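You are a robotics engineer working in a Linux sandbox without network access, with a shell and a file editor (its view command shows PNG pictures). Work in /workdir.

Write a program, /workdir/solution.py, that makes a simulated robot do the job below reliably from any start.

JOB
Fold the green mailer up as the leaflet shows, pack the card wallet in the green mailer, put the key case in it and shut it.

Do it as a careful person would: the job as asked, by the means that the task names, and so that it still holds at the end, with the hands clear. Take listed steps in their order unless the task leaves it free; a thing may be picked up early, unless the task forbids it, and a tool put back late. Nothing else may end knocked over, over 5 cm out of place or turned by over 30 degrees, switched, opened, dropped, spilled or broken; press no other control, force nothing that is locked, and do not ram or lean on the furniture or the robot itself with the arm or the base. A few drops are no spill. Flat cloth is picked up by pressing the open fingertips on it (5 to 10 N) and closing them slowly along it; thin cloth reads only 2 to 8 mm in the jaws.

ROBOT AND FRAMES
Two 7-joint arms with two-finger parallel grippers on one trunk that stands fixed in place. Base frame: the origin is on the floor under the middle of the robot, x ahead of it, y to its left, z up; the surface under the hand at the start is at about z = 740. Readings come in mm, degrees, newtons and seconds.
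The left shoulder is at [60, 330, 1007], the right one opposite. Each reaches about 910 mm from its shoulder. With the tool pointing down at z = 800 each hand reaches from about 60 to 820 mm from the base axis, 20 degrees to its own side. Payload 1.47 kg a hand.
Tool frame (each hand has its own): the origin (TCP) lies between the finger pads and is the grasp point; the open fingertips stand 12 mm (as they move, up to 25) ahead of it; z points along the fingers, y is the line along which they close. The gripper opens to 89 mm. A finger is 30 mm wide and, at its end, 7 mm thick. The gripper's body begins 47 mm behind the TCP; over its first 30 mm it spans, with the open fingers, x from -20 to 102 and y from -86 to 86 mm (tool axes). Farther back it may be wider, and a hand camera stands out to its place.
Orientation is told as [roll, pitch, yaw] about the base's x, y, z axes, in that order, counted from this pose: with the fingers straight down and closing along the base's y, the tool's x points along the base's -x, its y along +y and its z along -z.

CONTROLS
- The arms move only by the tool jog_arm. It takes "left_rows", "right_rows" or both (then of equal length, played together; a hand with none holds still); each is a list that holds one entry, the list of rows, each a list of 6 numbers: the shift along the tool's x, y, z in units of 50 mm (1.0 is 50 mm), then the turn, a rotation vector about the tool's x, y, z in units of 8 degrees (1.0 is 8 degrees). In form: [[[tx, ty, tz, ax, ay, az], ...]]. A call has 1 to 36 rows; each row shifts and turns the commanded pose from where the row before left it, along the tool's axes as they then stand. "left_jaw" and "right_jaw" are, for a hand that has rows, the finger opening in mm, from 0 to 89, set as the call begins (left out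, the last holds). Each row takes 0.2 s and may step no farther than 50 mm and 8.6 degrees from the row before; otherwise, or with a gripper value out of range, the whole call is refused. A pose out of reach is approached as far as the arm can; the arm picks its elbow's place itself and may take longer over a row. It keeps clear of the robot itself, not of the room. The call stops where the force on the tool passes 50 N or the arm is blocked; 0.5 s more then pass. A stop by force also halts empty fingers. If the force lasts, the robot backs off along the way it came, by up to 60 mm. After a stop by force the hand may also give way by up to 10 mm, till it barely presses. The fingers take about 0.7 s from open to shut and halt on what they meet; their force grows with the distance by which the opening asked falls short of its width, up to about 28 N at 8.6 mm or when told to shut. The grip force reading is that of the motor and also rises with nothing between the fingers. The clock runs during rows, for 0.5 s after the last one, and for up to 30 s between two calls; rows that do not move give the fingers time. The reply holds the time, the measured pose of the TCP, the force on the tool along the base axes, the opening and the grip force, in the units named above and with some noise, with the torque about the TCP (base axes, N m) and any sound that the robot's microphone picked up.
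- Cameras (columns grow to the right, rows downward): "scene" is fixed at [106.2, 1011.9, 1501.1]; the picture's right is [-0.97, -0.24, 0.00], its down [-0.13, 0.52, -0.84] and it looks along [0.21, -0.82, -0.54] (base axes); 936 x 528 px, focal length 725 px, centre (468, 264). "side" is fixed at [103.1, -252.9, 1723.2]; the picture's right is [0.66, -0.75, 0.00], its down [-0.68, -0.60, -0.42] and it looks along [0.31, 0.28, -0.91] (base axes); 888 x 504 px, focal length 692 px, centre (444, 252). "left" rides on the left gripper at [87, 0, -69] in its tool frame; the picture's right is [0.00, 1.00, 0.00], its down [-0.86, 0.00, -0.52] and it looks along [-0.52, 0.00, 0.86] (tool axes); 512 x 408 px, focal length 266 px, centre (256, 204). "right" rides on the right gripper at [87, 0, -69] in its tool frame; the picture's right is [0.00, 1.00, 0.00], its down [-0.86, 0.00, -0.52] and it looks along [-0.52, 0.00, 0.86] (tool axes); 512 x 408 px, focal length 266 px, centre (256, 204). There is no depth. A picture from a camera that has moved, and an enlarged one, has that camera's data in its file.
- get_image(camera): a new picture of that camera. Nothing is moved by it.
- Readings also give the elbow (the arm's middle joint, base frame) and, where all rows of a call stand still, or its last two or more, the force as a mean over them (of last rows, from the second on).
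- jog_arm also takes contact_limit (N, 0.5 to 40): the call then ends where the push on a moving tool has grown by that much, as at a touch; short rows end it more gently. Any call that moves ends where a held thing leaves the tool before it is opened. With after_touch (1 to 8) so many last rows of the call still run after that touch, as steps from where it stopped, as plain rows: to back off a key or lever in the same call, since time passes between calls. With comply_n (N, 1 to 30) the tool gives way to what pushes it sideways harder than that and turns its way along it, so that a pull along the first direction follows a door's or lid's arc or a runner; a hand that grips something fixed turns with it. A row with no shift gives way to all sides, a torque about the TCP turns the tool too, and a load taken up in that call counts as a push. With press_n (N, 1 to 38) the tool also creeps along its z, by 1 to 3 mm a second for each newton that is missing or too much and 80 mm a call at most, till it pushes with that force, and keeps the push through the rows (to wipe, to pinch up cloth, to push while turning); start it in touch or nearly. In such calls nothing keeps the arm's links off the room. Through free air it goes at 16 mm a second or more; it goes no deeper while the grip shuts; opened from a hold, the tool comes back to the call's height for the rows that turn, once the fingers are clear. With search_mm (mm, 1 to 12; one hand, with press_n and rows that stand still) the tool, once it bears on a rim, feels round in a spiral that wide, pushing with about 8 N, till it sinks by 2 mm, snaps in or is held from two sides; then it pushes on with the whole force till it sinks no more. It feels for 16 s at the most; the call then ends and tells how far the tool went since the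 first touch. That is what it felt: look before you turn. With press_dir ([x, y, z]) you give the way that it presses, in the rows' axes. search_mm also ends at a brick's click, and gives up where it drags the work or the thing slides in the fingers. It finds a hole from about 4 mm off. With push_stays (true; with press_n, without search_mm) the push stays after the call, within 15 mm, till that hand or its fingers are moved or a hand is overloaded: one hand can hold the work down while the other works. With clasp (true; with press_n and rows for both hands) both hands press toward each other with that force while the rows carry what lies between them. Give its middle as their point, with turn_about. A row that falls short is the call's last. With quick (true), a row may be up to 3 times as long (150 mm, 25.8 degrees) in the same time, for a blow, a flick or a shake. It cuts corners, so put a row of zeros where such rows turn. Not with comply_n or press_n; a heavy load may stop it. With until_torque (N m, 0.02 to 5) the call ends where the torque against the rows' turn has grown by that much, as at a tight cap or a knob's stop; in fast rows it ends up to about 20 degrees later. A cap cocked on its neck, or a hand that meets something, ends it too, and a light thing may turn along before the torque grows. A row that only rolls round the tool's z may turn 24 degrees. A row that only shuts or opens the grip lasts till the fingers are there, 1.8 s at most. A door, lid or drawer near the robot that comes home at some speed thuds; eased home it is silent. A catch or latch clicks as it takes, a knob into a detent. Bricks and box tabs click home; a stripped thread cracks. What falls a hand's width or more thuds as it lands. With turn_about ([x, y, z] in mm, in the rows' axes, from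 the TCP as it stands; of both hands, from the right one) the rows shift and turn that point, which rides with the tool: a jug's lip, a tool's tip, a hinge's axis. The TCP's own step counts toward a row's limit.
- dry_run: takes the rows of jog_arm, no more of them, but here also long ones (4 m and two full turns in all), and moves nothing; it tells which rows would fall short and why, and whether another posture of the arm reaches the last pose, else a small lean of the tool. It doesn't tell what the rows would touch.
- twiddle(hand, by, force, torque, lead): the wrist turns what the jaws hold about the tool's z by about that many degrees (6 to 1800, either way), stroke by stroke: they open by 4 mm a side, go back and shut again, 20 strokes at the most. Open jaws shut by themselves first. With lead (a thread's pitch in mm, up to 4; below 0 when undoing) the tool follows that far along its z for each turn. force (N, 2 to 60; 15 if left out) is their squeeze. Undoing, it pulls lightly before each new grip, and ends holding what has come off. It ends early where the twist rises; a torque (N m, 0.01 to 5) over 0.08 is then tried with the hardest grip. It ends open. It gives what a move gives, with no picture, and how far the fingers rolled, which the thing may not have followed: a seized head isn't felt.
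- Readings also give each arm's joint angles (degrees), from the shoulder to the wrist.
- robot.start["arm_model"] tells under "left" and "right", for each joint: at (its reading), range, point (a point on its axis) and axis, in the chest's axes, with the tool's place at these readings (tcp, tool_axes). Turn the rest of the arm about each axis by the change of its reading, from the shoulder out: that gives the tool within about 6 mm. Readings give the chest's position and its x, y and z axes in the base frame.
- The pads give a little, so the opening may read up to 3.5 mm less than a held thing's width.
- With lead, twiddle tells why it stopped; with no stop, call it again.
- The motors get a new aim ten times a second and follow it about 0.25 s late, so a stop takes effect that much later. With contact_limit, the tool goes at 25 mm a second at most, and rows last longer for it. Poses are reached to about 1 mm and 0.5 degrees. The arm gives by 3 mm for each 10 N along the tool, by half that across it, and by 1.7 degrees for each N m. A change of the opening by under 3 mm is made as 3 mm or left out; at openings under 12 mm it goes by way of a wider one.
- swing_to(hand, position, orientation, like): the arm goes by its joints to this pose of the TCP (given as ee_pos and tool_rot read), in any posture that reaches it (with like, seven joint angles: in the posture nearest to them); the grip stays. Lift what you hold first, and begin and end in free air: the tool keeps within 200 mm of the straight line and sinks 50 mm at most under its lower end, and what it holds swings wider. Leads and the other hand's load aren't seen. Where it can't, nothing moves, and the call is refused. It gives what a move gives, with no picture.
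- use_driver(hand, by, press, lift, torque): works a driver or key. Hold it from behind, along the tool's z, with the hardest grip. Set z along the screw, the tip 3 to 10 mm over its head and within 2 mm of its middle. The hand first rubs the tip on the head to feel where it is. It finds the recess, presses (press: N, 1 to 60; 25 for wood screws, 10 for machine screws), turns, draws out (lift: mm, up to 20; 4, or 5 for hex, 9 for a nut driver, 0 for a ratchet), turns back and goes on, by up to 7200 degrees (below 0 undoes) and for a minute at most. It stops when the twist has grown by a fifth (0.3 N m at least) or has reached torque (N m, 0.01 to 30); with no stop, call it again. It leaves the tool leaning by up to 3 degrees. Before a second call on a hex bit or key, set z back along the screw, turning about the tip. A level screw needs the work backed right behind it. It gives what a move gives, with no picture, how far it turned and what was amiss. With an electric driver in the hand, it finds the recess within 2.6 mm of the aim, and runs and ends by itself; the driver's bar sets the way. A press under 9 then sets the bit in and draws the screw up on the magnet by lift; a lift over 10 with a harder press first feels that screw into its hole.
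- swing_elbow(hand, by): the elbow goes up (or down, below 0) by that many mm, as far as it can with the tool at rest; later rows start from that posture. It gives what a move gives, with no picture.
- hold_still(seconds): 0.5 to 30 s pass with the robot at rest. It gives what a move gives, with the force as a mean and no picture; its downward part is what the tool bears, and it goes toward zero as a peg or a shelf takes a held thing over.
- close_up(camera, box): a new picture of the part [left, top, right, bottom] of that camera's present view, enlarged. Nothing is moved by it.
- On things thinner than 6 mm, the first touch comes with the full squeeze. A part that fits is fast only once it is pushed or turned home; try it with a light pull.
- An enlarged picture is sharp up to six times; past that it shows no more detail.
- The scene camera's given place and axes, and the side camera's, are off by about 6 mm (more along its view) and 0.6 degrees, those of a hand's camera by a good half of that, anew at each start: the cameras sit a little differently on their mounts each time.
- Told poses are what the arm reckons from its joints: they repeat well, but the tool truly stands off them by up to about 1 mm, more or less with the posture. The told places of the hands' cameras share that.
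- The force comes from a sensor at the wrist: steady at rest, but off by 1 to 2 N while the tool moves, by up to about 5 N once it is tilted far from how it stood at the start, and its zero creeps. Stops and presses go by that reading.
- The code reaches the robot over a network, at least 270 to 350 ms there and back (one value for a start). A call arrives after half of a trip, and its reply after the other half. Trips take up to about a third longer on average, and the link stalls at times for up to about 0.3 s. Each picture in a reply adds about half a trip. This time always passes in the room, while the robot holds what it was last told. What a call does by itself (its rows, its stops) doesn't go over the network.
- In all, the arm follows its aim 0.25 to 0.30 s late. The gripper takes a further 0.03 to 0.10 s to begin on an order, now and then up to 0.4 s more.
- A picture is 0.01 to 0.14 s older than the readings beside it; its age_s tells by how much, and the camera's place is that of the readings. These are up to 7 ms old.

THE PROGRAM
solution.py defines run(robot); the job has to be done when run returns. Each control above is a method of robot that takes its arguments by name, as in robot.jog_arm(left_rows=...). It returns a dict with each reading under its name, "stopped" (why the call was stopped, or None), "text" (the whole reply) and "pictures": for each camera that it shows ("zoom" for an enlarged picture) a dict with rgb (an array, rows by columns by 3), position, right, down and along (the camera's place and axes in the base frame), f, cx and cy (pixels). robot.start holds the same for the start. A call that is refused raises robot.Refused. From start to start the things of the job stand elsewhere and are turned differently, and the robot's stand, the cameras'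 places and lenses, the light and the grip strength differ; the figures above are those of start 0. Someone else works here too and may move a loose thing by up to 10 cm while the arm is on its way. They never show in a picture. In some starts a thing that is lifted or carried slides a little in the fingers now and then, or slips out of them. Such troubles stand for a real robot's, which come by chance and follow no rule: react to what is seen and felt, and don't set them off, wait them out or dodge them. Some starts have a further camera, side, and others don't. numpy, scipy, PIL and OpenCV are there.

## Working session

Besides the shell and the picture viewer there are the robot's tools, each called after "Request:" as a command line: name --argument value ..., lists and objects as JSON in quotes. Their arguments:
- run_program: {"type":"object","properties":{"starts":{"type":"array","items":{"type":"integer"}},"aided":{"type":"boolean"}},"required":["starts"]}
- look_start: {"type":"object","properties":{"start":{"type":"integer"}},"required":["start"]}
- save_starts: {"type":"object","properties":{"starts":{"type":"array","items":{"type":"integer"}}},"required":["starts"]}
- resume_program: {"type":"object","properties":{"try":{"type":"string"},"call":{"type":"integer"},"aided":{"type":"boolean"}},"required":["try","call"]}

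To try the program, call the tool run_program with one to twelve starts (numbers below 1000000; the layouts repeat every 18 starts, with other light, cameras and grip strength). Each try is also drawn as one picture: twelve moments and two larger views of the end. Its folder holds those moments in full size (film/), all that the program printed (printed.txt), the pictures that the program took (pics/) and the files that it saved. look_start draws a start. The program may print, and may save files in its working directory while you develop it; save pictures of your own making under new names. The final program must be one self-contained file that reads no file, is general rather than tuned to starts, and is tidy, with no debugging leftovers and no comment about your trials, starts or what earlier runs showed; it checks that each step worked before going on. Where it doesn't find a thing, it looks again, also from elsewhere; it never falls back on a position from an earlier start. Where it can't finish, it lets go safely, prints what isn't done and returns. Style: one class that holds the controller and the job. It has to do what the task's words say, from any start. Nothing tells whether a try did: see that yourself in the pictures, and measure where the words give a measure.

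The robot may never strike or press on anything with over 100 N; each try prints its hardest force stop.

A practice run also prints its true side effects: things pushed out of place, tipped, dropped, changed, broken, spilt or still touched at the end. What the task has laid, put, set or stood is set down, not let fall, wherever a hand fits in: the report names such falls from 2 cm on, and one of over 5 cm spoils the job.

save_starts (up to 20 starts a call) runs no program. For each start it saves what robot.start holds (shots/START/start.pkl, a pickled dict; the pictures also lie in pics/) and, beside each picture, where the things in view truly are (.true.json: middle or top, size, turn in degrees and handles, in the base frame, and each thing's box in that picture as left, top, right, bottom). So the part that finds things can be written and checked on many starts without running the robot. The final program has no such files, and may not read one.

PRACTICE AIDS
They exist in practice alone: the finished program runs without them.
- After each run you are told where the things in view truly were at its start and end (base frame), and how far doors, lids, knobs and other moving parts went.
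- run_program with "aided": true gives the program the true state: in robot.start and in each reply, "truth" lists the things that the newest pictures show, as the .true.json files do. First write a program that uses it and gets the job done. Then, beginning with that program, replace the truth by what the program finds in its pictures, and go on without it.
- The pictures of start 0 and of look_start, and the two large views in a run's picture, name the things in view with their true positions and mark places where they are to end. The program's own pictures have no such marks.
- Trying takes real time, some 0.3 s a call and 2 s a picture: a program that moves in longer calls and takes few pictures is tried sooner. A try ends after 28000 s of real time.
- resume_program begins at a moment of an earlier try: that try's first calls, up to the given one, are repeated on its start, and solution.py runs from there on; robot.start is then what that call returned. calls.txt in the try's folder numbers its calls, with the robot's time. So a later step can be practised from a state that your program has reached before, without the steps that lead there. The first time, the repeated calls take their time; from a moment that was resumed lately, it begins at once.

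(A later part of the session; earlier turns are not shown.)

Request:
run_program --starts '[17]' --aided true

```text
start 17: the program ran to its end; ended at 5 s after 6 calls; force stops 0; side effects: none; picture: runs/002_start17/film.png
truly, at the start (base frame, mm): green mailer middle [478.0, 4.0, 741.0], turned -53.0 degrees; card wallet middle [590.0, 270.0, 748.0], turned 20.0 degrees; green mailer inside top [481.0, 7.0, 743.0], turned -53.0 degrees; key case middle [545.0, -246.0, 748.0], turned 28.0 degrees; green mailer right front ear middle [480.0, -134.0, 741.0], turned to -0.0 degrees (shut 90.0, open 0.0); green mailer right outer wall middle [550.0, -92.0, 741.0], turned to -0.0 degrees (shut 90.0, open 0.0); green mailer right wall top middle [570.0, -117.0, 741.0], turned to 0.0 degrees (shut 90.0, open 0.0); green mailer left back ear middle [476.0, 142.0, 741.0], turned to 0.0 degrees (shut 90.0, open 0.0); green mailer front wall middle [412.0, -46.0, 741.0], turned to 0.0 degrees (shut 90.0, open 0.0); green mailer left wall top middle [386.0, 126.0, 741.0], turned to 0.0 degrees (shut 90.0, open 0.0); green mailer left inner wall middle [367.0, 151.0, 741.0], turned to 0.0 degrees (shut 90.0, open 0.0); green mailer right inner wall middle [589.0, -143.0, 741.0], turned to 0.0 degrees (shut 90.0, open 0.0); green mailer left outer wall middle [405.0, 100.0, 741.0], turned to -0.0 degrees (shut 90.0, open 0.0); green mailer left lid wing middle [549.0, 184.0, 741.0], turned to 0.0 degrees (shut 90.0, open 0.0); green mailer right back ear middle [610.0, -35.0, 741.0], turned to 0.0 degrees (shut 90.0, open 0.0); green mailer left front ear middle [346.0, 44.0, 741.0], turned to -0.0 degrees (shut 90.0, open 0.0)
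truly, at the end (base frame, mm): green mailer middle [478.0, 4.0, 741.0], turned -53.0 degrees; card wallet middle [590.0, 270.0, 748.0], turned 20.0 degrees; green mailer inside top [481.0, 7.0, 743.0], turned -53.0 degrees; key case middle [545.0, -246.0, 748.0], turned 28.0 degrees; green mailer right front ear middle [480.0, -134.0, 741.0], turned to -0.0 degrees (shut 90.0, open 0.0); green mailer right outer wall middle [550.0, -92.0, 741.0], turned to -0.0 degrees (shut 90.0, open 0.0); green mailer right wall top middle [570.0, -117.0, 741.0], turned to 0.0 degrees (shut 90.0, open 0.0); green mailer left back ear middle [476.0, 142.0, 741.0], turned to 0.0 degrees (shut 90.0, open 0.0); green mailer front wall middle [412.0, -46.0, 741.0], turned to 0.0 degrees (shut 90.0, open 0.0); green mailer left wall top middle [386.0, 126.0, 741.0], turned to 0.0 degrees (shut 90.0, open 0.0); green mailer left inner wall middle [367.0, 151.0, 741.0], turned to 0.0 degrees (shut 90.0, open 0.0); green mailer right inner wall middle [589.0, -143.0, 741.0], turned to 0.0 degrees (shut 90.0, open 0.0); green mailer left outer wall middle [405.0, 100.0, 741.0], turned to -0.0 degrees (shut 90.0, open 0.0); green mailer left lid wing middle [549.0, 184.0, 741.0], turned to 0.0 degrees (shut 90.0, open 0.0); green mailer right back ear middle [610.0, -35.0, 741.0], turned to 0.0 degrees (shut 90.0, open 0.0); green mailer left front ear middle [346.0, 44.0, 741.0], turned to -0.0 degrees (shut 90.0, open 0.0)
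truly, parts that move: green mailer right front ear turns from 90 (shut) to 0 (open) degrees: -0 at the start, -0 to -0 on the way, -0 at the end; green mailer right outer wall turns from 90 (shut) to 0 (open) degrees: -0 at the start, -0 to -0 on the way, -0 at the end; green mailer right wall top turns from 90 (shut) to 0 (open) degrees: 0 at the start, 0 to 0 on the way, 0 at the end; green mailer left back ear turns from 90 (shut) to 0 (open) degrees: 0 at the start, 0 to 0 on the way, 0 at the end; green mailer front wall turns from 90 (shut) to 0 (open) degrees: 0 at the start, 0 to 0 on the way, 0 at the end; green mailer left wall top turns from 90 (shut) to 0 (open) degrees: 0 at the start, 0 to 0 on the way, 0 at the end; green mailer left inner wall turns from 90 (shut) to 0 (open) degrees: 0 at the start, 0 to 0 on the way, 0 at the end; green mailer right inner wall turns from 90 (shut) to 0 (open) degrees: 0 at the start, 0 to 0 on the way, 0 at the end
0]}, {'name': 'green mailer front wall', 'centre': [412.0, -46.0, 741.0], 'moves': 'turns', 'axis': [-0.6, 0.8, 0.0], 'pivot': [435.0, -28.0, 741.0], 'now': 0.0, 'shut_open': [90.0, 0.0]}, {'name': 'green mailer left wall top', 'centre': [386.0, 126.0, 741.0], 'moves': 'turns', 'axis': [0.8, 0.6, 0.0], 'pivot': [388.0, 123.0, 741.0], 'now': 0.0, 'shut_open': [90.0, 0.0]}, {'name': 'green mailer left inner wall', 'centre': [367.0, 151.0, 741.0], 'handles': [[354.0, 168.0, 741.0]], 'moves': 'turns', 'axis': [0.8, 0.6, 0.0], 'pivot': [384.0, 128.0, 741.0], 'now': 0.0, 'shut_open': [90.0, 0.0]}, {'name': 'green mailer right inner wall', 'centre': [589.0, -143.0, 741.0], 'handles': [[601.0, -159.0, 741.0]], 'moves': 'turns', 'axis': [-0.8, -0.6, 0.0], 'pivot': [572.0, -120.0, 741.0], 'now': 0.0, 'shut_open': [90.0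, 0.0]}, {'name': 'green mailer left outer wall', 'centre': [405.0, 100.0, 741.0], 'moves': 'turns', 'axis': [0.8, 0.6, 0.0], 'pivot': [423.0, 77.0, 741.0], 'now': -0.0, 'shut_open': [90.0, 0.0]}, {'name': 'green mailer left lid wing', 'centre': [549.0, 184.0, 741.0], 'handles': [[545.0, 206.0, 741.0]], 'moves': 'turns', 'axis': [0.8, 0.6, 0.0], 'pivot': [560.0, 166.0, 741.0], 'now': 0.0, 'shut_open': [90.0, 0.0]}, {'name': 'green mailer right back ear', 'centre': [610.0, -35.0, 741.0], 'handles': [[618.0, -52.0, 741.0]], 'moves': 'turns', 'axis': [-0.8, -0.6, 0.0], 'pivot': [597.0, -15.0, 741.0], 'now': 0.0, 'shut_open': [90.0, 0.0]}, {'name': 'green mailer left front ear', 'centre': [346.0, 44.0, 741.0], 'handles': [[338.0, 60.0, 741.0]], 'moves': 'turns', 'axis': [0.8, 0.6, 0.0], 'pivot': [358.0, 23.0, 741.0], 'now': -0.0, 'shut_open': [90.0, 0.0]}]}
[] t: 4.8
left_ee_pos: [428.3, 175.5, 1033.0]
left_tool_rot: [-0.1, 0.0, 0.1]
left_wrist_force: [0.0, -0.1, 0.2]
left_mean force: [0.06, 0.02, -0.04]
left_ft_torque: [0.02, 0.0, 0.0]
left_width: 0.0
left_grip_force: 22.6
left_joint angles: [73.1, -22.1, -42.9, 121.5, -15.3, 75.5, -143.7]
left_elbow: [71.8, 411.9, 1293.0]
right_ee_pos: [467.5, -148.9, 1015.9]
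right_tool_rot: [0.0, 0.0, 0.1]
right_wrist_force: [0.1, -0.1, -0.1]
right_mean force: [0.05, -0.08, -0.14]
right_ft_torque: [0.02, 0.02, 0.0]
right_width: 88.9
right_grip_force: 0.0
right_joint angles: [102.9, -21.3, -69.4, 114.7, -20.7, 74.1, -139.4]
right_elbow: [128.0, -406.0, 1287.0]
left joints allow a turn about the tool's z of: [70.0, -330.0]
chest position: [0.0, -0.3, 1007.0]
chest axes: [[1.0, 0.0, 0.0], [0.0, 1.0, 0.0], [0.0, 0.0, 1.0]]
```

```bash
cd /workdir; ls runs/002_start17 runs/002_start17/*/; cat runs/002_start17/calls.txt; head -c 1500 runs/002_start17/printed.txt | tail -c 300; python3 -c "
from PIL import Image
import glob
fs=sorted(glob.glob('runs/002_start17/pics/*zoom*.png'))
ims=[Image.open(f) for f in fs]
print([i.size for i in ims])
w,h=ims[0].size
W=Image.new('RGB',(w*2,h*2))
for i,im in enumerate(ims[:4]): W.paste(im,((i%2)*w,(i//2)*h))
W.save('/tmp/a.png')
"
```

```text
runs/002_start17:
calls.txt
film
film.png
pics
printed.txt
solution.py

runs/002_start17/film/:
00_0s.png
01_0s.png
02_0s.png
03_0s.png
04_0s.png
05_0s.png
06_5s.png
07_5s.png
08_5s.png
09_5s.png
10_5s.png
11_5s.png

runs/002_start17/pics/:
000_left.json
000_left.png
000_right.json
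000_right.png
000_scene.json
000_scene.png
000_side.json
000_side.png
001_zoom.json
001_zoom.png
002_zoom.json
002_zoom.png
003_zoom.json
003_zoom.png
004_zoom.json
004_zoom.png
1 0.2 s close_up
2 0.7 s close_up
3 1.2 s close_up
4 1.7 s close_up
5 3.2 s hold_still
6 4.8 s jog_arm
], 'handles': [[462.0, 154.0, 741.0]], 'moves': 'turns', 'axis': [0.8, 0.6, 0.0], 'pivot': [492.0, 124.0, 741.0], 'now': 0.0, 'shut_open': [90.0, 0.0]}, {'name': 'green mailer front wall', 'centre': [412.0, -46.0, 741.0], 'moves': 'turns', 'axis': [-0.6, 0.8, 0.0], 'pivot': [435.0, -28.0, 741.0], 'n[(936, 528), (936, 528), (936, 528), (936, 528)]
```

View /tmp/a.png

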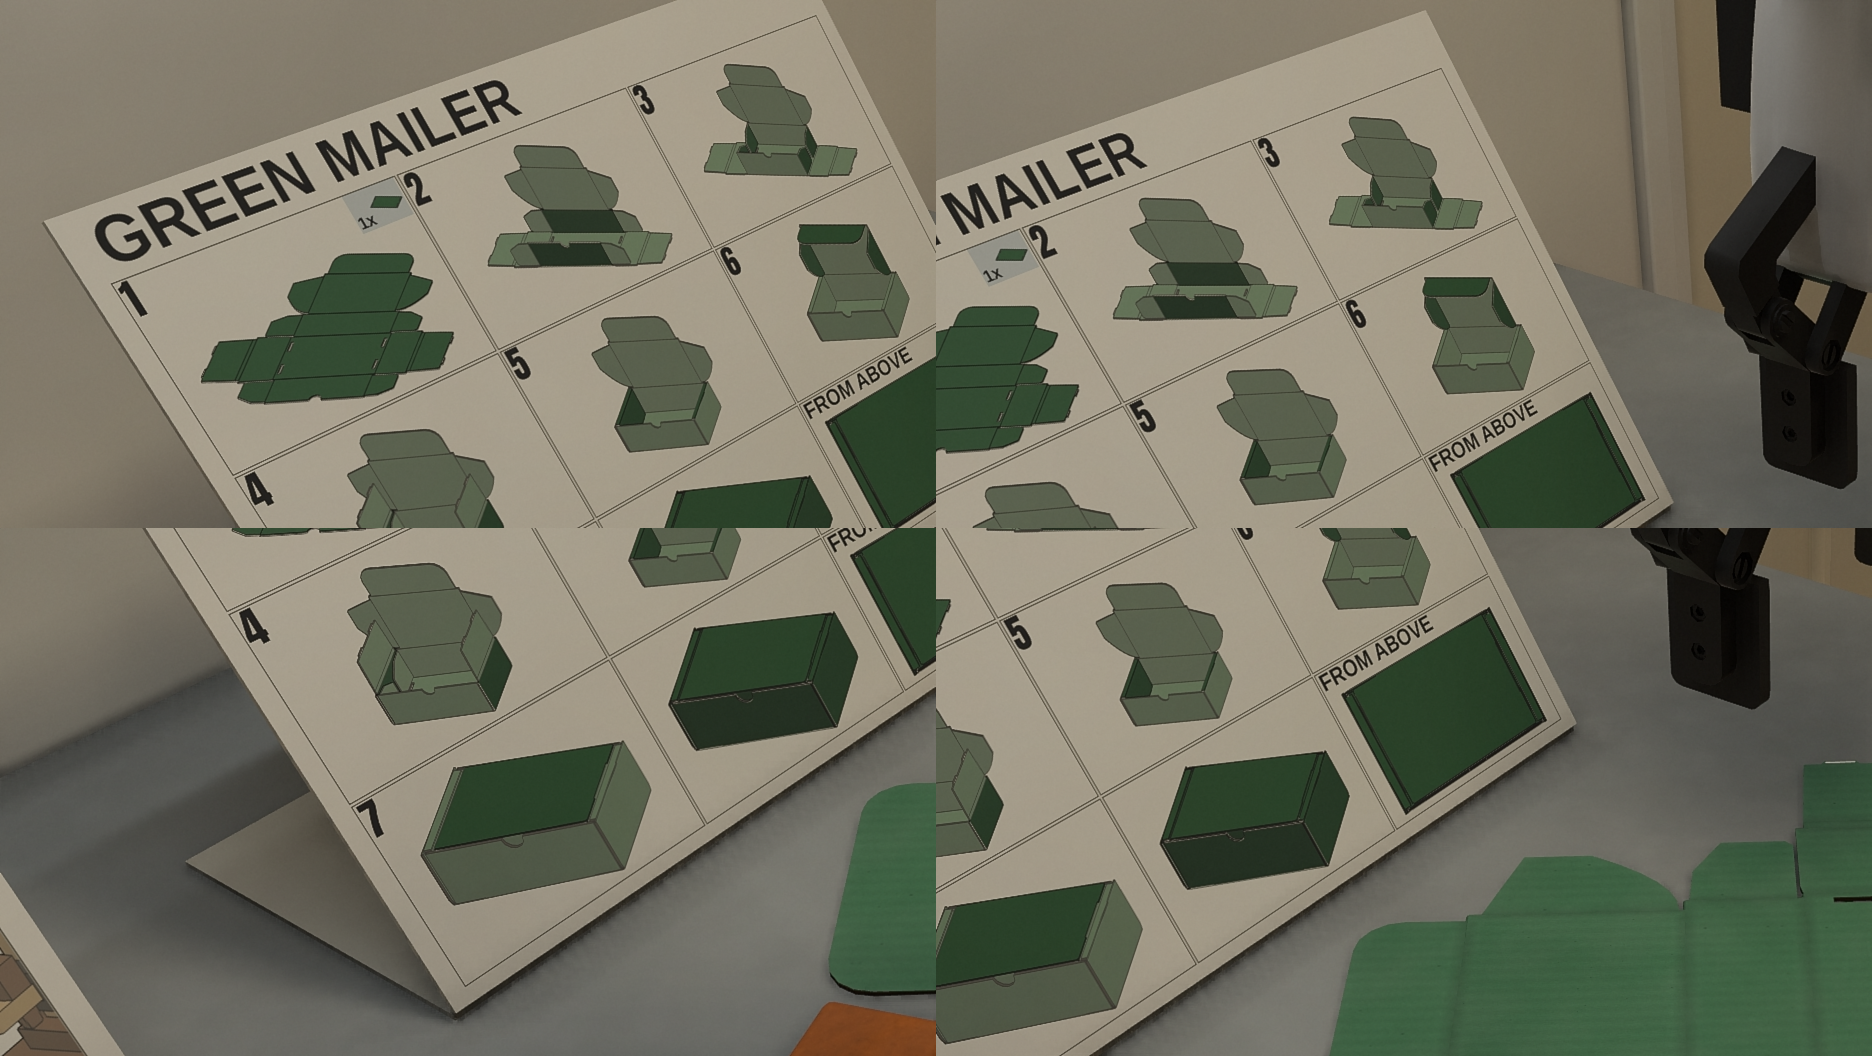

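```bash
cd /workdir; cat > geo.py <<'EOF'
import json,pickle
import numpy as np
from collections import defaultdict
acc=defaultdict(list)
for s in range(18):
    th={}
    for c in ['scene','side','left','right']:
        d=json.load(open(f'shots/{s}/pics/000_{c}.true.json'))
        for t in d['things']: th[t['name']]=t
    m=th['green mailer']; c=np.array(m['centre']); a=np.radians(m['yaw']+90)
    R=np.array([[np.cos(a),np.sin(a),0],[-np.sin(a),np.cos(a),0],[0,0,1]])
    for n,t in th.items():
        if 'mailer ' in n:
            for k in ['centre','pivot','top']:
                if k in t: acc[n[13:],k].append(R@(np.array(t[k])-c))
            if 'handles' in t: acc[n[13:],'handle'].append(R@(np.array(t['handles'][0])-c))
            if 'axis' in t: acc[n[13:],'axis'].append(R@(np.array(t['axis'])))
            if n[13:]=='t': print(t)
for k in sorted(acc): print(k,len(acc[k]),np.mean(acc[k],0).round(1))
EOF
python3 geo.py
```

```text
{'name': 'mailer leaflet', 'centre': [740.0, -72.0, 873.0], 'size': [420.0, 193.0, 265.0], 'yaw': -102.0, 'tilt': 0, 'foot_top_z': [740.0, 1005.0], 'box': [188, 164, 512, 399]}
('back wall', 'axis') 9 [-0. -1.  0.]
('back wall', 'centre') 9 [83.3  0.1  0. ]
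('back wall', 'pivot') 9 [54.1 -0.   0. ]
('front wall', 'axis') 2 [-0.  1.  0.]
('front wall', 'centre') 2 [-82.4  -0.2   0. ]
('front wall', 'pivot') 2 [-53.7   0.3   0. ]
('inside', 'top') 18 [4.1 0.1 2. ]
('left back ear', 'axis') 13 [ 1. -0.  0.]
('left back ear', 'centre') 13 [ 81.8 111.    0. ]
('left back ear', 'handle') 13 [ 77.8 129.4   0. ]
('left back ear', 'pivot') 13 [83.9 87.2  0. ]
('left front ear', 'axis') 7 [1. 0. 0.]
('left front ear', 'centre') 7 [-81.7 111.    0. ]
('left front ear', 'handle') 7 [-78.  129.2   0. ]
('left front ear', 'pivot') 7 [-84.   87.1   0. ]
('left inner wall', 'axis') 16 [1. 0. 0.]
('left inner wall', 'centre') 16 [ -0.  184.1   0. ]
('left inner wall', 'handle') 16 [  0. 205.   0.]
('left inner wall', 'pivot') 16 [ -0.  155.7   0. ]
('left lid wing', 'axis') 11 [ 1. -0.  0.]
('left lid wing', 'centre') 11 [165.4 100.3   0. ]
('left lid wing', 'handle') 11 [176.3 120.    0. ]
('left lid wing', 'pivot') 11 [163.   79.2   0. ]
('left outer wall', 'axis') 15 [1. 0. 0.]
('left outer wall', 'centre') 15 [  0.2 120.2   0. ]
('left outer wall', 'pivot') 15 [ 0.  90.9  0. ]
('left wall top', 'axis') 16 [1. 0. 0.]
('left wall top', 'centre') 16 [1.000e-01 1.525e+02 0.000e+00]
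('left wall top', 'pivot') 16 [1.000e-01 1.489e+02 0.000e+00]
('lid', 'axis') 10 [-0. -1.  0.]
('lid', 'centre') 10 [ 1.646e+02 -1.000e-01  0.000e+00]
('lid', 'pivot') 10 [112.1  -0.    0. ]
('right back ear', 'axis') 16 [-1. -0.  0.]
('right back ear', 'centre') 16 [  81.8 -110.9    0. ]
('right back ear', 'handle') 16 [  77.8 -129.4    0. ]
('right back ear', 'pivot') 16 [ 83.9 -87.2   0. ]
('right front ear', 'axis') 7 [-1. -0.  0.]
('right front ear', 'centre') 7 [ -81.7 -111.     0. ]
('right front ear', 'handle') 7 [ -77.8 -129.2    0. ]
('right front ear', 'pivot') 7 [-83.8 -87.3   0. ]
('right inner wall', 'axis') 17 [-1. -0.  0.]
('right inner wall', 'centre') 17 [  -0.  -184.1    0. ]
('right inner wall', 'handle') 17 [ 1.00e-01 -2.05e+02  0.00e+00]
('right inner wall', 'pivot') 17 [   0.  -155.4    0. ]
('right lid wing', 'axis') 10 [-1. -0.  0.]
('right lid wing', 'centre') 10 [ 165.1 -100.5    0. ]
('right lid wing', 'handle') 10 [ 176.2 -120.2    0. ]
('right lid wing', 'pivot') 10 [163.  -79.3   0. ]
('right outer wall', 'axis') 14 [-1. -0.  0.]
('right outer wall', 'centre') 14 [ 1.0e-01 -1.2e+02  0.0e+00]
('right outer wall', 'pivot') 14 [  0.1 -90.6   0. ]
('right wall top', 'axis') 16 [-1. -0.  0.]
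('right wall top', 'centre') 16 [ 1.000e-01 -1.523e+02  0.000e+00]
('right wall top', 'pivot') 16 [   0.  -148.7    0. ]
('t', 'centre') 1 [416.4 -94.3 132. ]
('tuck flap', 'axis') 6 [-0. -1.  0.]
('tuck flap', 'centre') 6 [ 2.419e+02 -1.000e-01  0.000e+00]
('tuck flap', 'handle') 6 [ 2.6e+02 -1.0e-01  0.0e+00]
('tuck flap', 'pivot') 6 [2.168e+02 2.000e-01 0.000e+00]
```

```bash
cd /workdir; cat > solution.py <<'EOF'
import numpy as np
from scipy.spatial.transform import Rotation as Rot
R0=np.diag([-1.,1,-1])
def pose(r,h):
    return np.array(r[h+'_ee_pos'],float), Rot.from_euler('xyz',r[h+'_tool_rot'],degrees=True).as_matrix()@R0
def rows(p,R,q,Q,n):
    out=[]
    rv=Rot.from_matrix(R.T@Q).as_rotvec()/n
    for i in range(n):
        d=R.T@(q-p)/n
        out.append([float(x) for x in list(d/50)+list(np.degrees(rv)/8)])
        R=R@Rot.from_rotvec(rv).as_matrix()
    return [out]
def E(r,p,y): return Rot.from_euler('xyz',[r,p,y],degrees=True).as_matrix()@R0
def run(robot):
    st=robot.start
    print([k for k in st], type(st['truth']))
    r=st
    def go(h,q,Q,n=12,**kw):
        nonlocal r
        p,R=pose(r,h)
        r=robot.jog_arm(**{h+'_rows':rows(p,R,np.array(q,float),Q,n)},**kw)
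        print(h,q,r[h+'_ee_pos'],r[h+'_tool_rot'],r['stopped'],list(r['pictures']), len(r.get('truth',{}).get('things',[])) if isinstance(r.get('truth'),dict) else r.get('truth'))
    go('right',[450,-330,1050],E(0,0,0))
    go('left',[470,29,950],E(0,20,0))
    robot.get_image(camera='left')
    go('left',[640,29,950],E(0,20,0))
    robot.get_image(camera='left')
    go('left',[470,150,860],E(0,20,0))
    robot.get_image(camera='left')
    for b in ([60,40,230,170],[230,40,400,170],[100,140,270,270]):
        robot.close_up(camera='left',box=b)
    # view the other gripper from the side
    go('right',[450,-100,950],E(0,0,90),n=16,right_jaw=0)
    go('left',[450,130,980],E(0,50,-90),n=16)
    robot.get_image(camera='left')
    go('right',[450,-100,950],E(0,0,0),n=16,right_jaw=0)
    robot.get_image(camera='left')
    go('right',[450,-100,950],E(0,0,90),n=16,right_jaw=89)
    robot.get_image(camera='left')
    print(r['text'])
EOF
```

```text
(no output)
```

Request:
run_program --starts '[13]' --aided true

```text
start 13: the program ran to its end; ended at 30 s after 17 calls; force stops 0; side effects: none; picture: runs/003_start13/film.png
truly, at the start (base frame, mm): green mailer middle [447.0, 29.0, 741.0], turned -90.0 degrees; card wallet middle [654.0, 285.0, 748.0], turned 105.0 degrees; green mailer inside top [451.0, 29.0, 743.0], turned -90.0 degrees; key case middle [582.0, -198.0, 748.0], turned -7.0 degrees; thread reel middle [610.0, 415.0, 764.0], turned -90.0 degrees; green mailer right inner wall middle [449.0, -155.0, 741.0], turned to 0.0 degrees (shut 90.0, open 0.0); leather jaw cover middle [515.0, 425.0, 751.0], turned -102.0 degrees; green mailer right back ear middle [530.0, -81.0, 741.0], turned to 0.0 degrees (shut 90.0, open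 0.0); green mailer right wall top middle [449.0, -123.0, 741.0], turned to 0.0 degrees (shut 90.0, open 0.0); green mailer right lid wing middle [613.0, -70.0, 741.0], turned to 0.0 degrees (shut 90.0, open 0.0); thread reel middle [610.0, 490.0, 764.0], turned -90.0 degrees; green mailer right outer wall middle [448.0, -91.0, 741.0], turned to -0.0 degrees (shut 90.0, open 0.0); leather jaw cover middle [515.0, 490.0, 751.0], turned -82.0 degrees; pin knob middle [430.0, 428.0, 749.0], turned 90.0 degrees; green mailer left inner wall middle [446.0, 213.0, 741.0], turned to 0.0 degrees (shut 90.0, open 0.0); pin knob middle [430.0, 490.0, 749.0], turned 90.0 degrees
truly, at the end (base frame, mm): green mailer middle [447.0, 29.0, 741.0], turned -90.0 degrees; card wallet middle [654.0, 285.0, 748.0], turned 105.0 degrees; green mailer inside top [451.0, 29.0, 743.0], turned -90.0 degrees; key case middle [582.0, -198.0, 748.0], turned -7.0 degrees; green mailer right wall top middle [449.0, -123.0, 741.0], turned to 0.0 degrees (shut 90.0, open 0.0); green mailer right inner wall middle [449.0, -155.0, 741.0], turned to 0.0 degrees (shut 90.0, open 0.0); green mailer right outer wall middle [448.0, -91.0, 741.0], turned to -0.0 degrees (shut 90.0, open 0.0); green mailer left outer wall middle [447.0, 149.0, 741.0], turned to -0.0 degrees (shut 90.0, open 0.0); green mailer left wall top middle [446.0, 182.0, 741.0], turned to 0.0 degrees (shut 90.0, open 0.0); green mailer left back ear middle [528.0, 141.0, 741.0], turned to 0.0 degrees (shut 90.0, open 0.0); green mailer right back ear middle [530.0, -81.0, 741.0], turned to 0.0 degrees (shut 90.0, open 0.0); green mailer right front ear middle [367.0, -82.0, 741.0], turned to -0.0 degrees (shut 90.0, open 0.0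); green mailer left inner wall middle [446.0, 213.0, 741.0], turned to 0.0 degrees (shut 90.0, open 0.0); green mailer left front ear middle [365.0, 140.0, 741.0], turned to -0.0 degrees (shut 90.0, open 0.0); green mailer back wall middle [531.0, 30.0, 741.0], turned to -0.0 degrees (shut 90.0, open 0.0); green mailer front wall middle [365.0, 29.0, 741.0], turned to 0.0 degrees (shut 90.0, open 0.0)
truly, parts that move: green mailer right inner wall turns from 90 (shut) to 0 (open) degrees: 0 at the start, 0 to 0 on the way, 0 at the end; green mailer right back ear turns from 90 (shut) to 0 (open) degrees: 0 at the start, 0 to 0 on the way, 0 at the end; green mailer right wall top turns from 90 (shut) to 0 (open) degrees: 0 at the start, 0 to 0 on the way, 0 at the end; green mailer right lid wing turns from 90 (shut) to 0 (open) degrees: 0 at the start, 0 to 0 on the way, 0 at the end; green mailer right outer wall turns from 90 (shut) to 0 (open) degrees: -0 at the start, -0 to -0 on the way, -0 at the end; green mailer left inner wall turns from 90 (shut) to 0 (open) degrees: 0 at the start, 0 to 0 on the way, 0 at the end; green mailer left wall top turns from 90 (shut) to 0 (open) degrees: 0 at the start, 0 to 0 on the way, 0 at the end; green mailer left back ear turns from 90 (shut) to 0 (open) degrees: 0 at the start, 0 to 0 on the way, 0 at the end
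.0], 'pivot': [447.0, 120.0, 741.0], 'now': -0.0, 'shut_open': [90.0, 0.0]}, {'name': 'green mailer left wall top', 'centre': [446.0, 182.0, 741.0], 'moves': 'turns', 'axis': [1.0, 0.01, 0.0], 'pivot': [446.0, 178.0, 741.0], 'now': 0.0, 'shut_open': [90.0, 0.0]}, {'name': 'green mailer left back ear', 'centre': [528.0, 141.0, 741.0], 'handles': [[524.0, 159.0, 741.0]], 'moves': 'turns', 'axis': [1.0, 0.01, 0.0], 'pivot': [531.0, 117.0, 741.0], 'now': 0.0, 'shut_open': [90.0, 0.0]}, {'name': 'green mailer right back ear', 'centre': [530.0, -81.0, 741.0], 'handles': [[526.0, -100.0, 741.0]], 'moves': 'turns', 'axis': [-1.0, -0.01, 0.0], 'pivot': [532.0, -58.0, 741.0], 'now': 0.0, 'shut_open': [90.0, 0.0]}, {'name': 'green mailer right front ear', 'centre': [367.0, -82.0, 741.0], 'handles': [[371.0, -101.0, 741.0]], 'moves': 'turns', 'axis': [-1.0, -0.01, 0.0], 'pivot': [364.0, -59.0, 741.0], 'now': -0.0, 'shut_open': [90.0, 0.0]}, {'name': 'green mailer left inner wall', 'centre': [446.0, 213.0, 741.0], 'handles': [[446.0, 234.0, 741.0]], 'moves': 'turns', 'axis': [1.0, 0.01, 0.0], 'pivot': [446.0, 185.0, 741.0], 'now': 0.0, 'shut_open': [90.0, 0.0]}, {'name': 'green mailer left front ear', 'centre': [365.0, 140.0, 741.0], 'handles': [[369.0, 158.0, 741.0]], 'moves': 'turns', 'axis': [1.0, 0.01, 0.0], 'pivot': [363.0, 116.0, 741.0], 'now': -0.0, 'shut_open': [90.0, 0.0]}, {'name': 'green mailer back wall', 'centre': [531.0, 30.0, 741.0], 'moves': 'turns', 'axis': [0.01, -1.0, 0.0], 'pivot': [501.0, 30.0, 741.0], 'now': -0.0, 'shut_open': [90.0, 0.0]}, {'name': 'green mailer front wall', 'centre': [365.0, 29.0, 741.0], 'moves': 'turns', 'axis': [-0.01, 1.0, 0.0], 'pivot': [393.0, 29.0, 741.0], 'now': 0.0, 'shut_open': [90.0, 0.0]}]
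t: 29.2
left_ee_pos: [452.6, 132.6, 964.4]
left_tool_rot: [3.4, 46.7, -76.1]
left_wrist_force: [2.1, -3.4, -0.4]
left_ft_torque: [0.4, 0.21, 0.19]
left_width: 88.7
left_grip_force: 0.0
left_joint angles: [173.7, -81.1, -71.7, 85.0, -81.3, 155.6, -175.5]
left_elbow: [351.0, 312.1, 1069.0]
right_ee_pos: [449.6, -123.3, 959.6]
right_tool_rot: [0.0, 0.2, 61.5]
right_wrist_force: [0.1, -0.3, -0.1]
right_ft_torque: [0.03, 0.03, 0.0]
right_width: 88.7
right_grip_force: 0.1
right_joint angles: [-31.3, 100.7, 128.1, 115.6, -83.0, 129.0, -158.5]
right_elbow: [333.0, -446.8, 984.2]
right joints allow a turn about the tool's z of: [10.0, -10.0]
chest position: [0.1, -0.1, 1007.0]
chest axes: [[1.0, 0.0, 0.0], [0.0, 1.0, 0.0], [0.0, 0.0, 1.0]]
```

```bash
cd /workdir; cut -c1-260 runs/003_start13/printed.txt | head -12; ls runs/003_start13/pics; cat > mont.py <<'EOF'
import sys
from PIL import Image
def mont(fs,out='/tmp/a.png',cols=3,w=None):
    ims=[Image.open(f).convert('RGB') for f in fs]
    if w: ims=[i.resize((w,int(i.size[1]*w/i.size[0])),Image.LANCZOS) for i in ims]
    W=max(i.size[0] for i in ims); H=max(i.size[1] for i in ims)
    M=Image.new('RGB',(W*min(cols,len(ims)),H*((len(ims)+cols-1)//cols)))
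    for k,i in enumerate(ims): M.paste(i,((k%cols)*W,(k//cols)*H))
    M.save(out)
if __name__=='__main__':
    mont(sys.argv[3:],cols=int(sys.argv[1]),w=int(sys.argv[2]) or None)
EOF
python3 mont.py 3 0 $(ls runs/003_start13/pics/*.png | grep -v 000_)
```

```text
['stopped', 'text', 't', 'left_ee_pos', 'left_tool_rot', 'left_wrist_force', 'left_ft_torque', 'left_width', 'left_grip_force', 'left_joint angles', 'left_elbow', 'right_ee_pos', 'right_tool_rot', 'right_wrist_force', 'right_ft_torque', 'right_width', 'right_g
right [450, -330, 1050] [449.6, -330.2, 1050.7] [0.1, -0.1, 0.0] None [] [{'name': 'green mailer', 'centre': [447.0, 29.0, 741.0], 'size': [181.0, 108.0, 3.0], 'yaw': -90.0, 'tilt': 0, 'foot_top_z': [740.0, 743.0]}, {'name': 'card wallet', 'centre': [654.0, 28
left [470, 29, 950] [470.1, 28.9, 949.5] [0.3, 20.1, 0.3] None [] [{'name': 'green mailer', 'centre': [447.0, 29.0, 741.0], 'size': [181.0, 108.0, 3.0], 'yaw': -90.0, 'tilt': 0, 'foot_top_z': [740.0, 743.0]}, {'name': 'card wallet', 'centre': [654.0, 285.0, 74
left [640, 29, 950] [565.5, 29.5, 951.2] [-0.4, 19.7, 0.1] None [] [{'name': 'green mailer', 'centre': [447.0, 29.0, 741.0], 'size': [181.0, 108.0, 3.0], 'yaw': -90.0, 'tilt': 0, 'foot_top_z': [740.0, 743.0]}, {'name': 'card wallet', 'centre': [654.0, 285.0, 7
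left [470, 150, 860] [470.3, 151.3, 859.7] [0.0, 20.0, -0.3] None [] [{'name': 'green mailer', 'centre': [447.0, 29.0, 741.0], 'size': [181.0, 108.0, 3.0], 'yaw': -90.0, 'tilt': 0, 'foot_top_z': [740.0, 743.0]}, {'name': 'card wallet', 'centre': [654.0, 285.0,
right [450, -100, 950] [450.0, -129.2, 961.4] [0.3, 0.1, 78.8] None [] [{'name': 'green mailer', 'centre': [447.0, 29.0, 741.0], 'size': [181.0, 108.0, 3.0], 'yaw': -90.0, 'tilt': 0, 'foot_top_z': [740.0, 743.0]}, {'name': 'card wallet', 'centre': [654.0, 285.
left [450, 130, 980] [452.7, 132.6, 964.2] [3.4, 46.7, -76.1] None [] [{'name': 'green mailer', 'centre': [447.0, 29.0, 741.0], 'size': [181.0, 108.0, 3.0], 'yaw': -90.0, 'tilt': 0, 'foot_top_z': [740.0, 743.0]}, {'name': 'card wallet', 'centre': [654.0, 285.0
right [450, -100, 950] [449.7, -123.4, 959.7] [0.0, 0.2, 61.5] None [] [{'name': 'green mailer', 'centre': [447.0, 29.0, 741.0], 'size': [181.0, 108.0, 3.0], 'yaw': -90.0, 'tilt': 0, 'foot_top_z': [740.0, 743.0]}, {'name': 'card wallet', 'centre': [654.0, 285.
right [450, -100, 950] [449.6, -123.3, 959.6] [0.0, 0.2, 61.5] None [] [{'name': 'green mailer', 'centre': [447.0, 29.0, 741.0], 'size': [181.0, 108.0, 3.0], 'yaw': -90.0, 'tilt': 0, 'foot_top_z': [740.0, 743.0]}, {'name': 'card wallet', 'centre': [654.0, 285.
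t: 29.2
left_ee_pos: [452.6, 132.6, 964.4]
left_tool_rot: [3.4, 46.7, -76.1]
000_left.json
000_left.png
000_right.json
000_right.png
000_scene.json
000_scene.png
000_side.json
000_side.png
004_left.json
004_left.png
006_left.json
006_left.png
009_left.json
009_left.png
010_zoom.json
010_zoom.png
011_zoom.json
011_zoom.png
012_zoom.json
012_zoom.png
016_left.json
016_left.png
019_left.json
019_left.png
021_left.json
021_left.png
```

View /tmp/a.png

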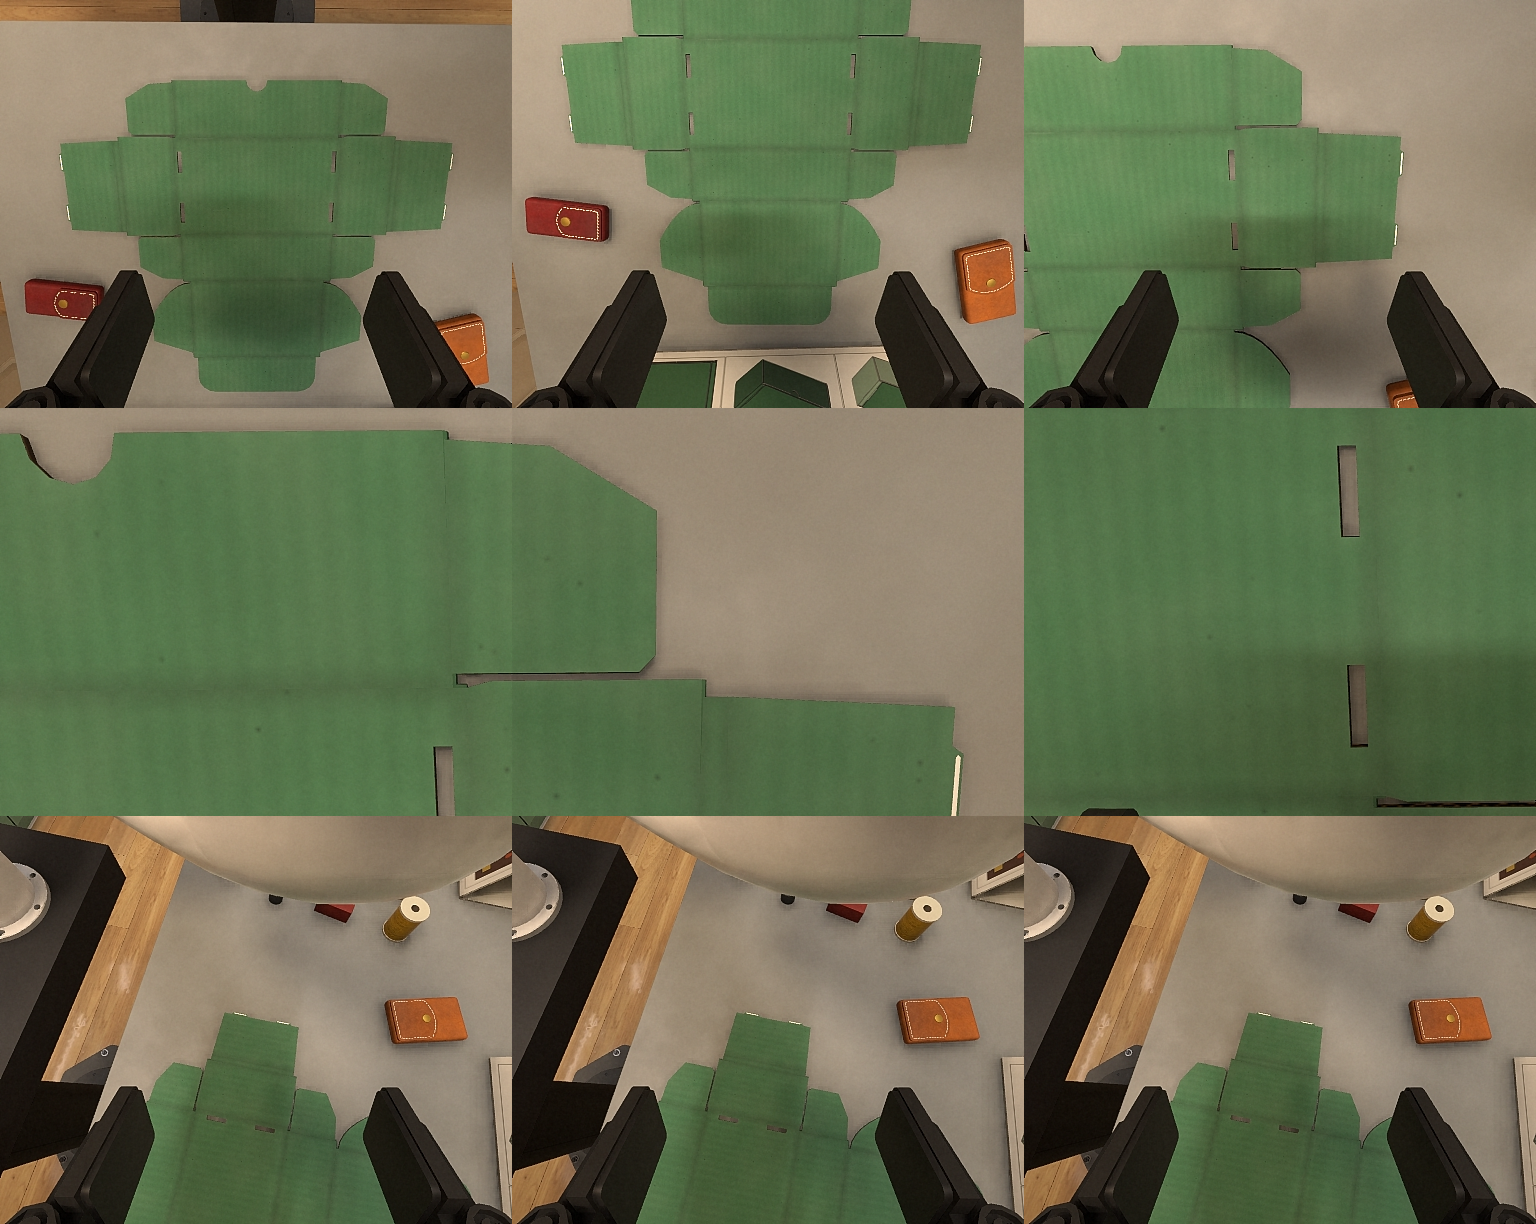

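```bash
cd /workdir; cat > rect.py <<'EOF'
import json,cv2,numpy as np
from PIL import Image
def load(f):
    c=json.load(open(f[:-4]+'.json')); c={k:np.array(v) for k,v in c.items()}; c['rgb']=np.array(Image.open(f).convert('RGB')); return c
def proj(c,P):
    d=P-c['position']; z=d@c['along']
    return np.stack([c['cx']+c['f']*(d@c['right'])/z, c['cy']+c['f']*(d@c['down'])/z],-1)
def rect(c,cen,yaw,ur,vr,s,z=743):
    a=np.radians(yaw); U=np.array([np.cos(a),np.sin(a),0]);V=np.array([-np.sin(a),np.cos(a),0])
    u=np.arange(ur[1],ur[0],-1/s); v=np.arange(vr[1],vr[0],-1/s)
    P=np.array([cen[0],cen[1],z])+u[:,None,None]*U+v[None,:,None]*V
    q=proj(c,P).astype(np.float32)-0.5
    return cv2.remap(c['rgb'],q[...,0],q[...,1],cv2.INTER_CUBIC)
if __name__=='__main__':
    c=load('runs/003_start13/pics/004_left.png'); c2=load('runs/003_start13/pics/006_left.png')
    s=3
    a=rect(c,(447,29),0.4,(-130,290),(-230,230),s); b=rect(c2,(447,29),0.4,(-130,290),(-230,230),s)
    a[:int(250*s)]=b[:int(250*s)]
    for u in range(-120,290,20):
        cv2.line(a,(0,int((290-u)*s)),(a.shape[1],int((290-u)*s)),(255,255,0) if u%100==0 else (200,200,200),1); cv2.putText(a,str(u),(2,int((290-u)*s)),0,0.5,(0,0,0))
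    for v in range(-220,230,20):
        cv2.line(a,(int((230-v)*s),0),(int((230-v)*s),a.shape[0]),(255,255,0) if v%100==0 else (200,200,200),1); cv2.putText(a,str(v),(int((230-v)*s),12),0,0.5,(0,0,0))
    Image.fromarray(a).save('/tmp/a.png')
EOF
python3 rect.py
```

```text
(no output)
```

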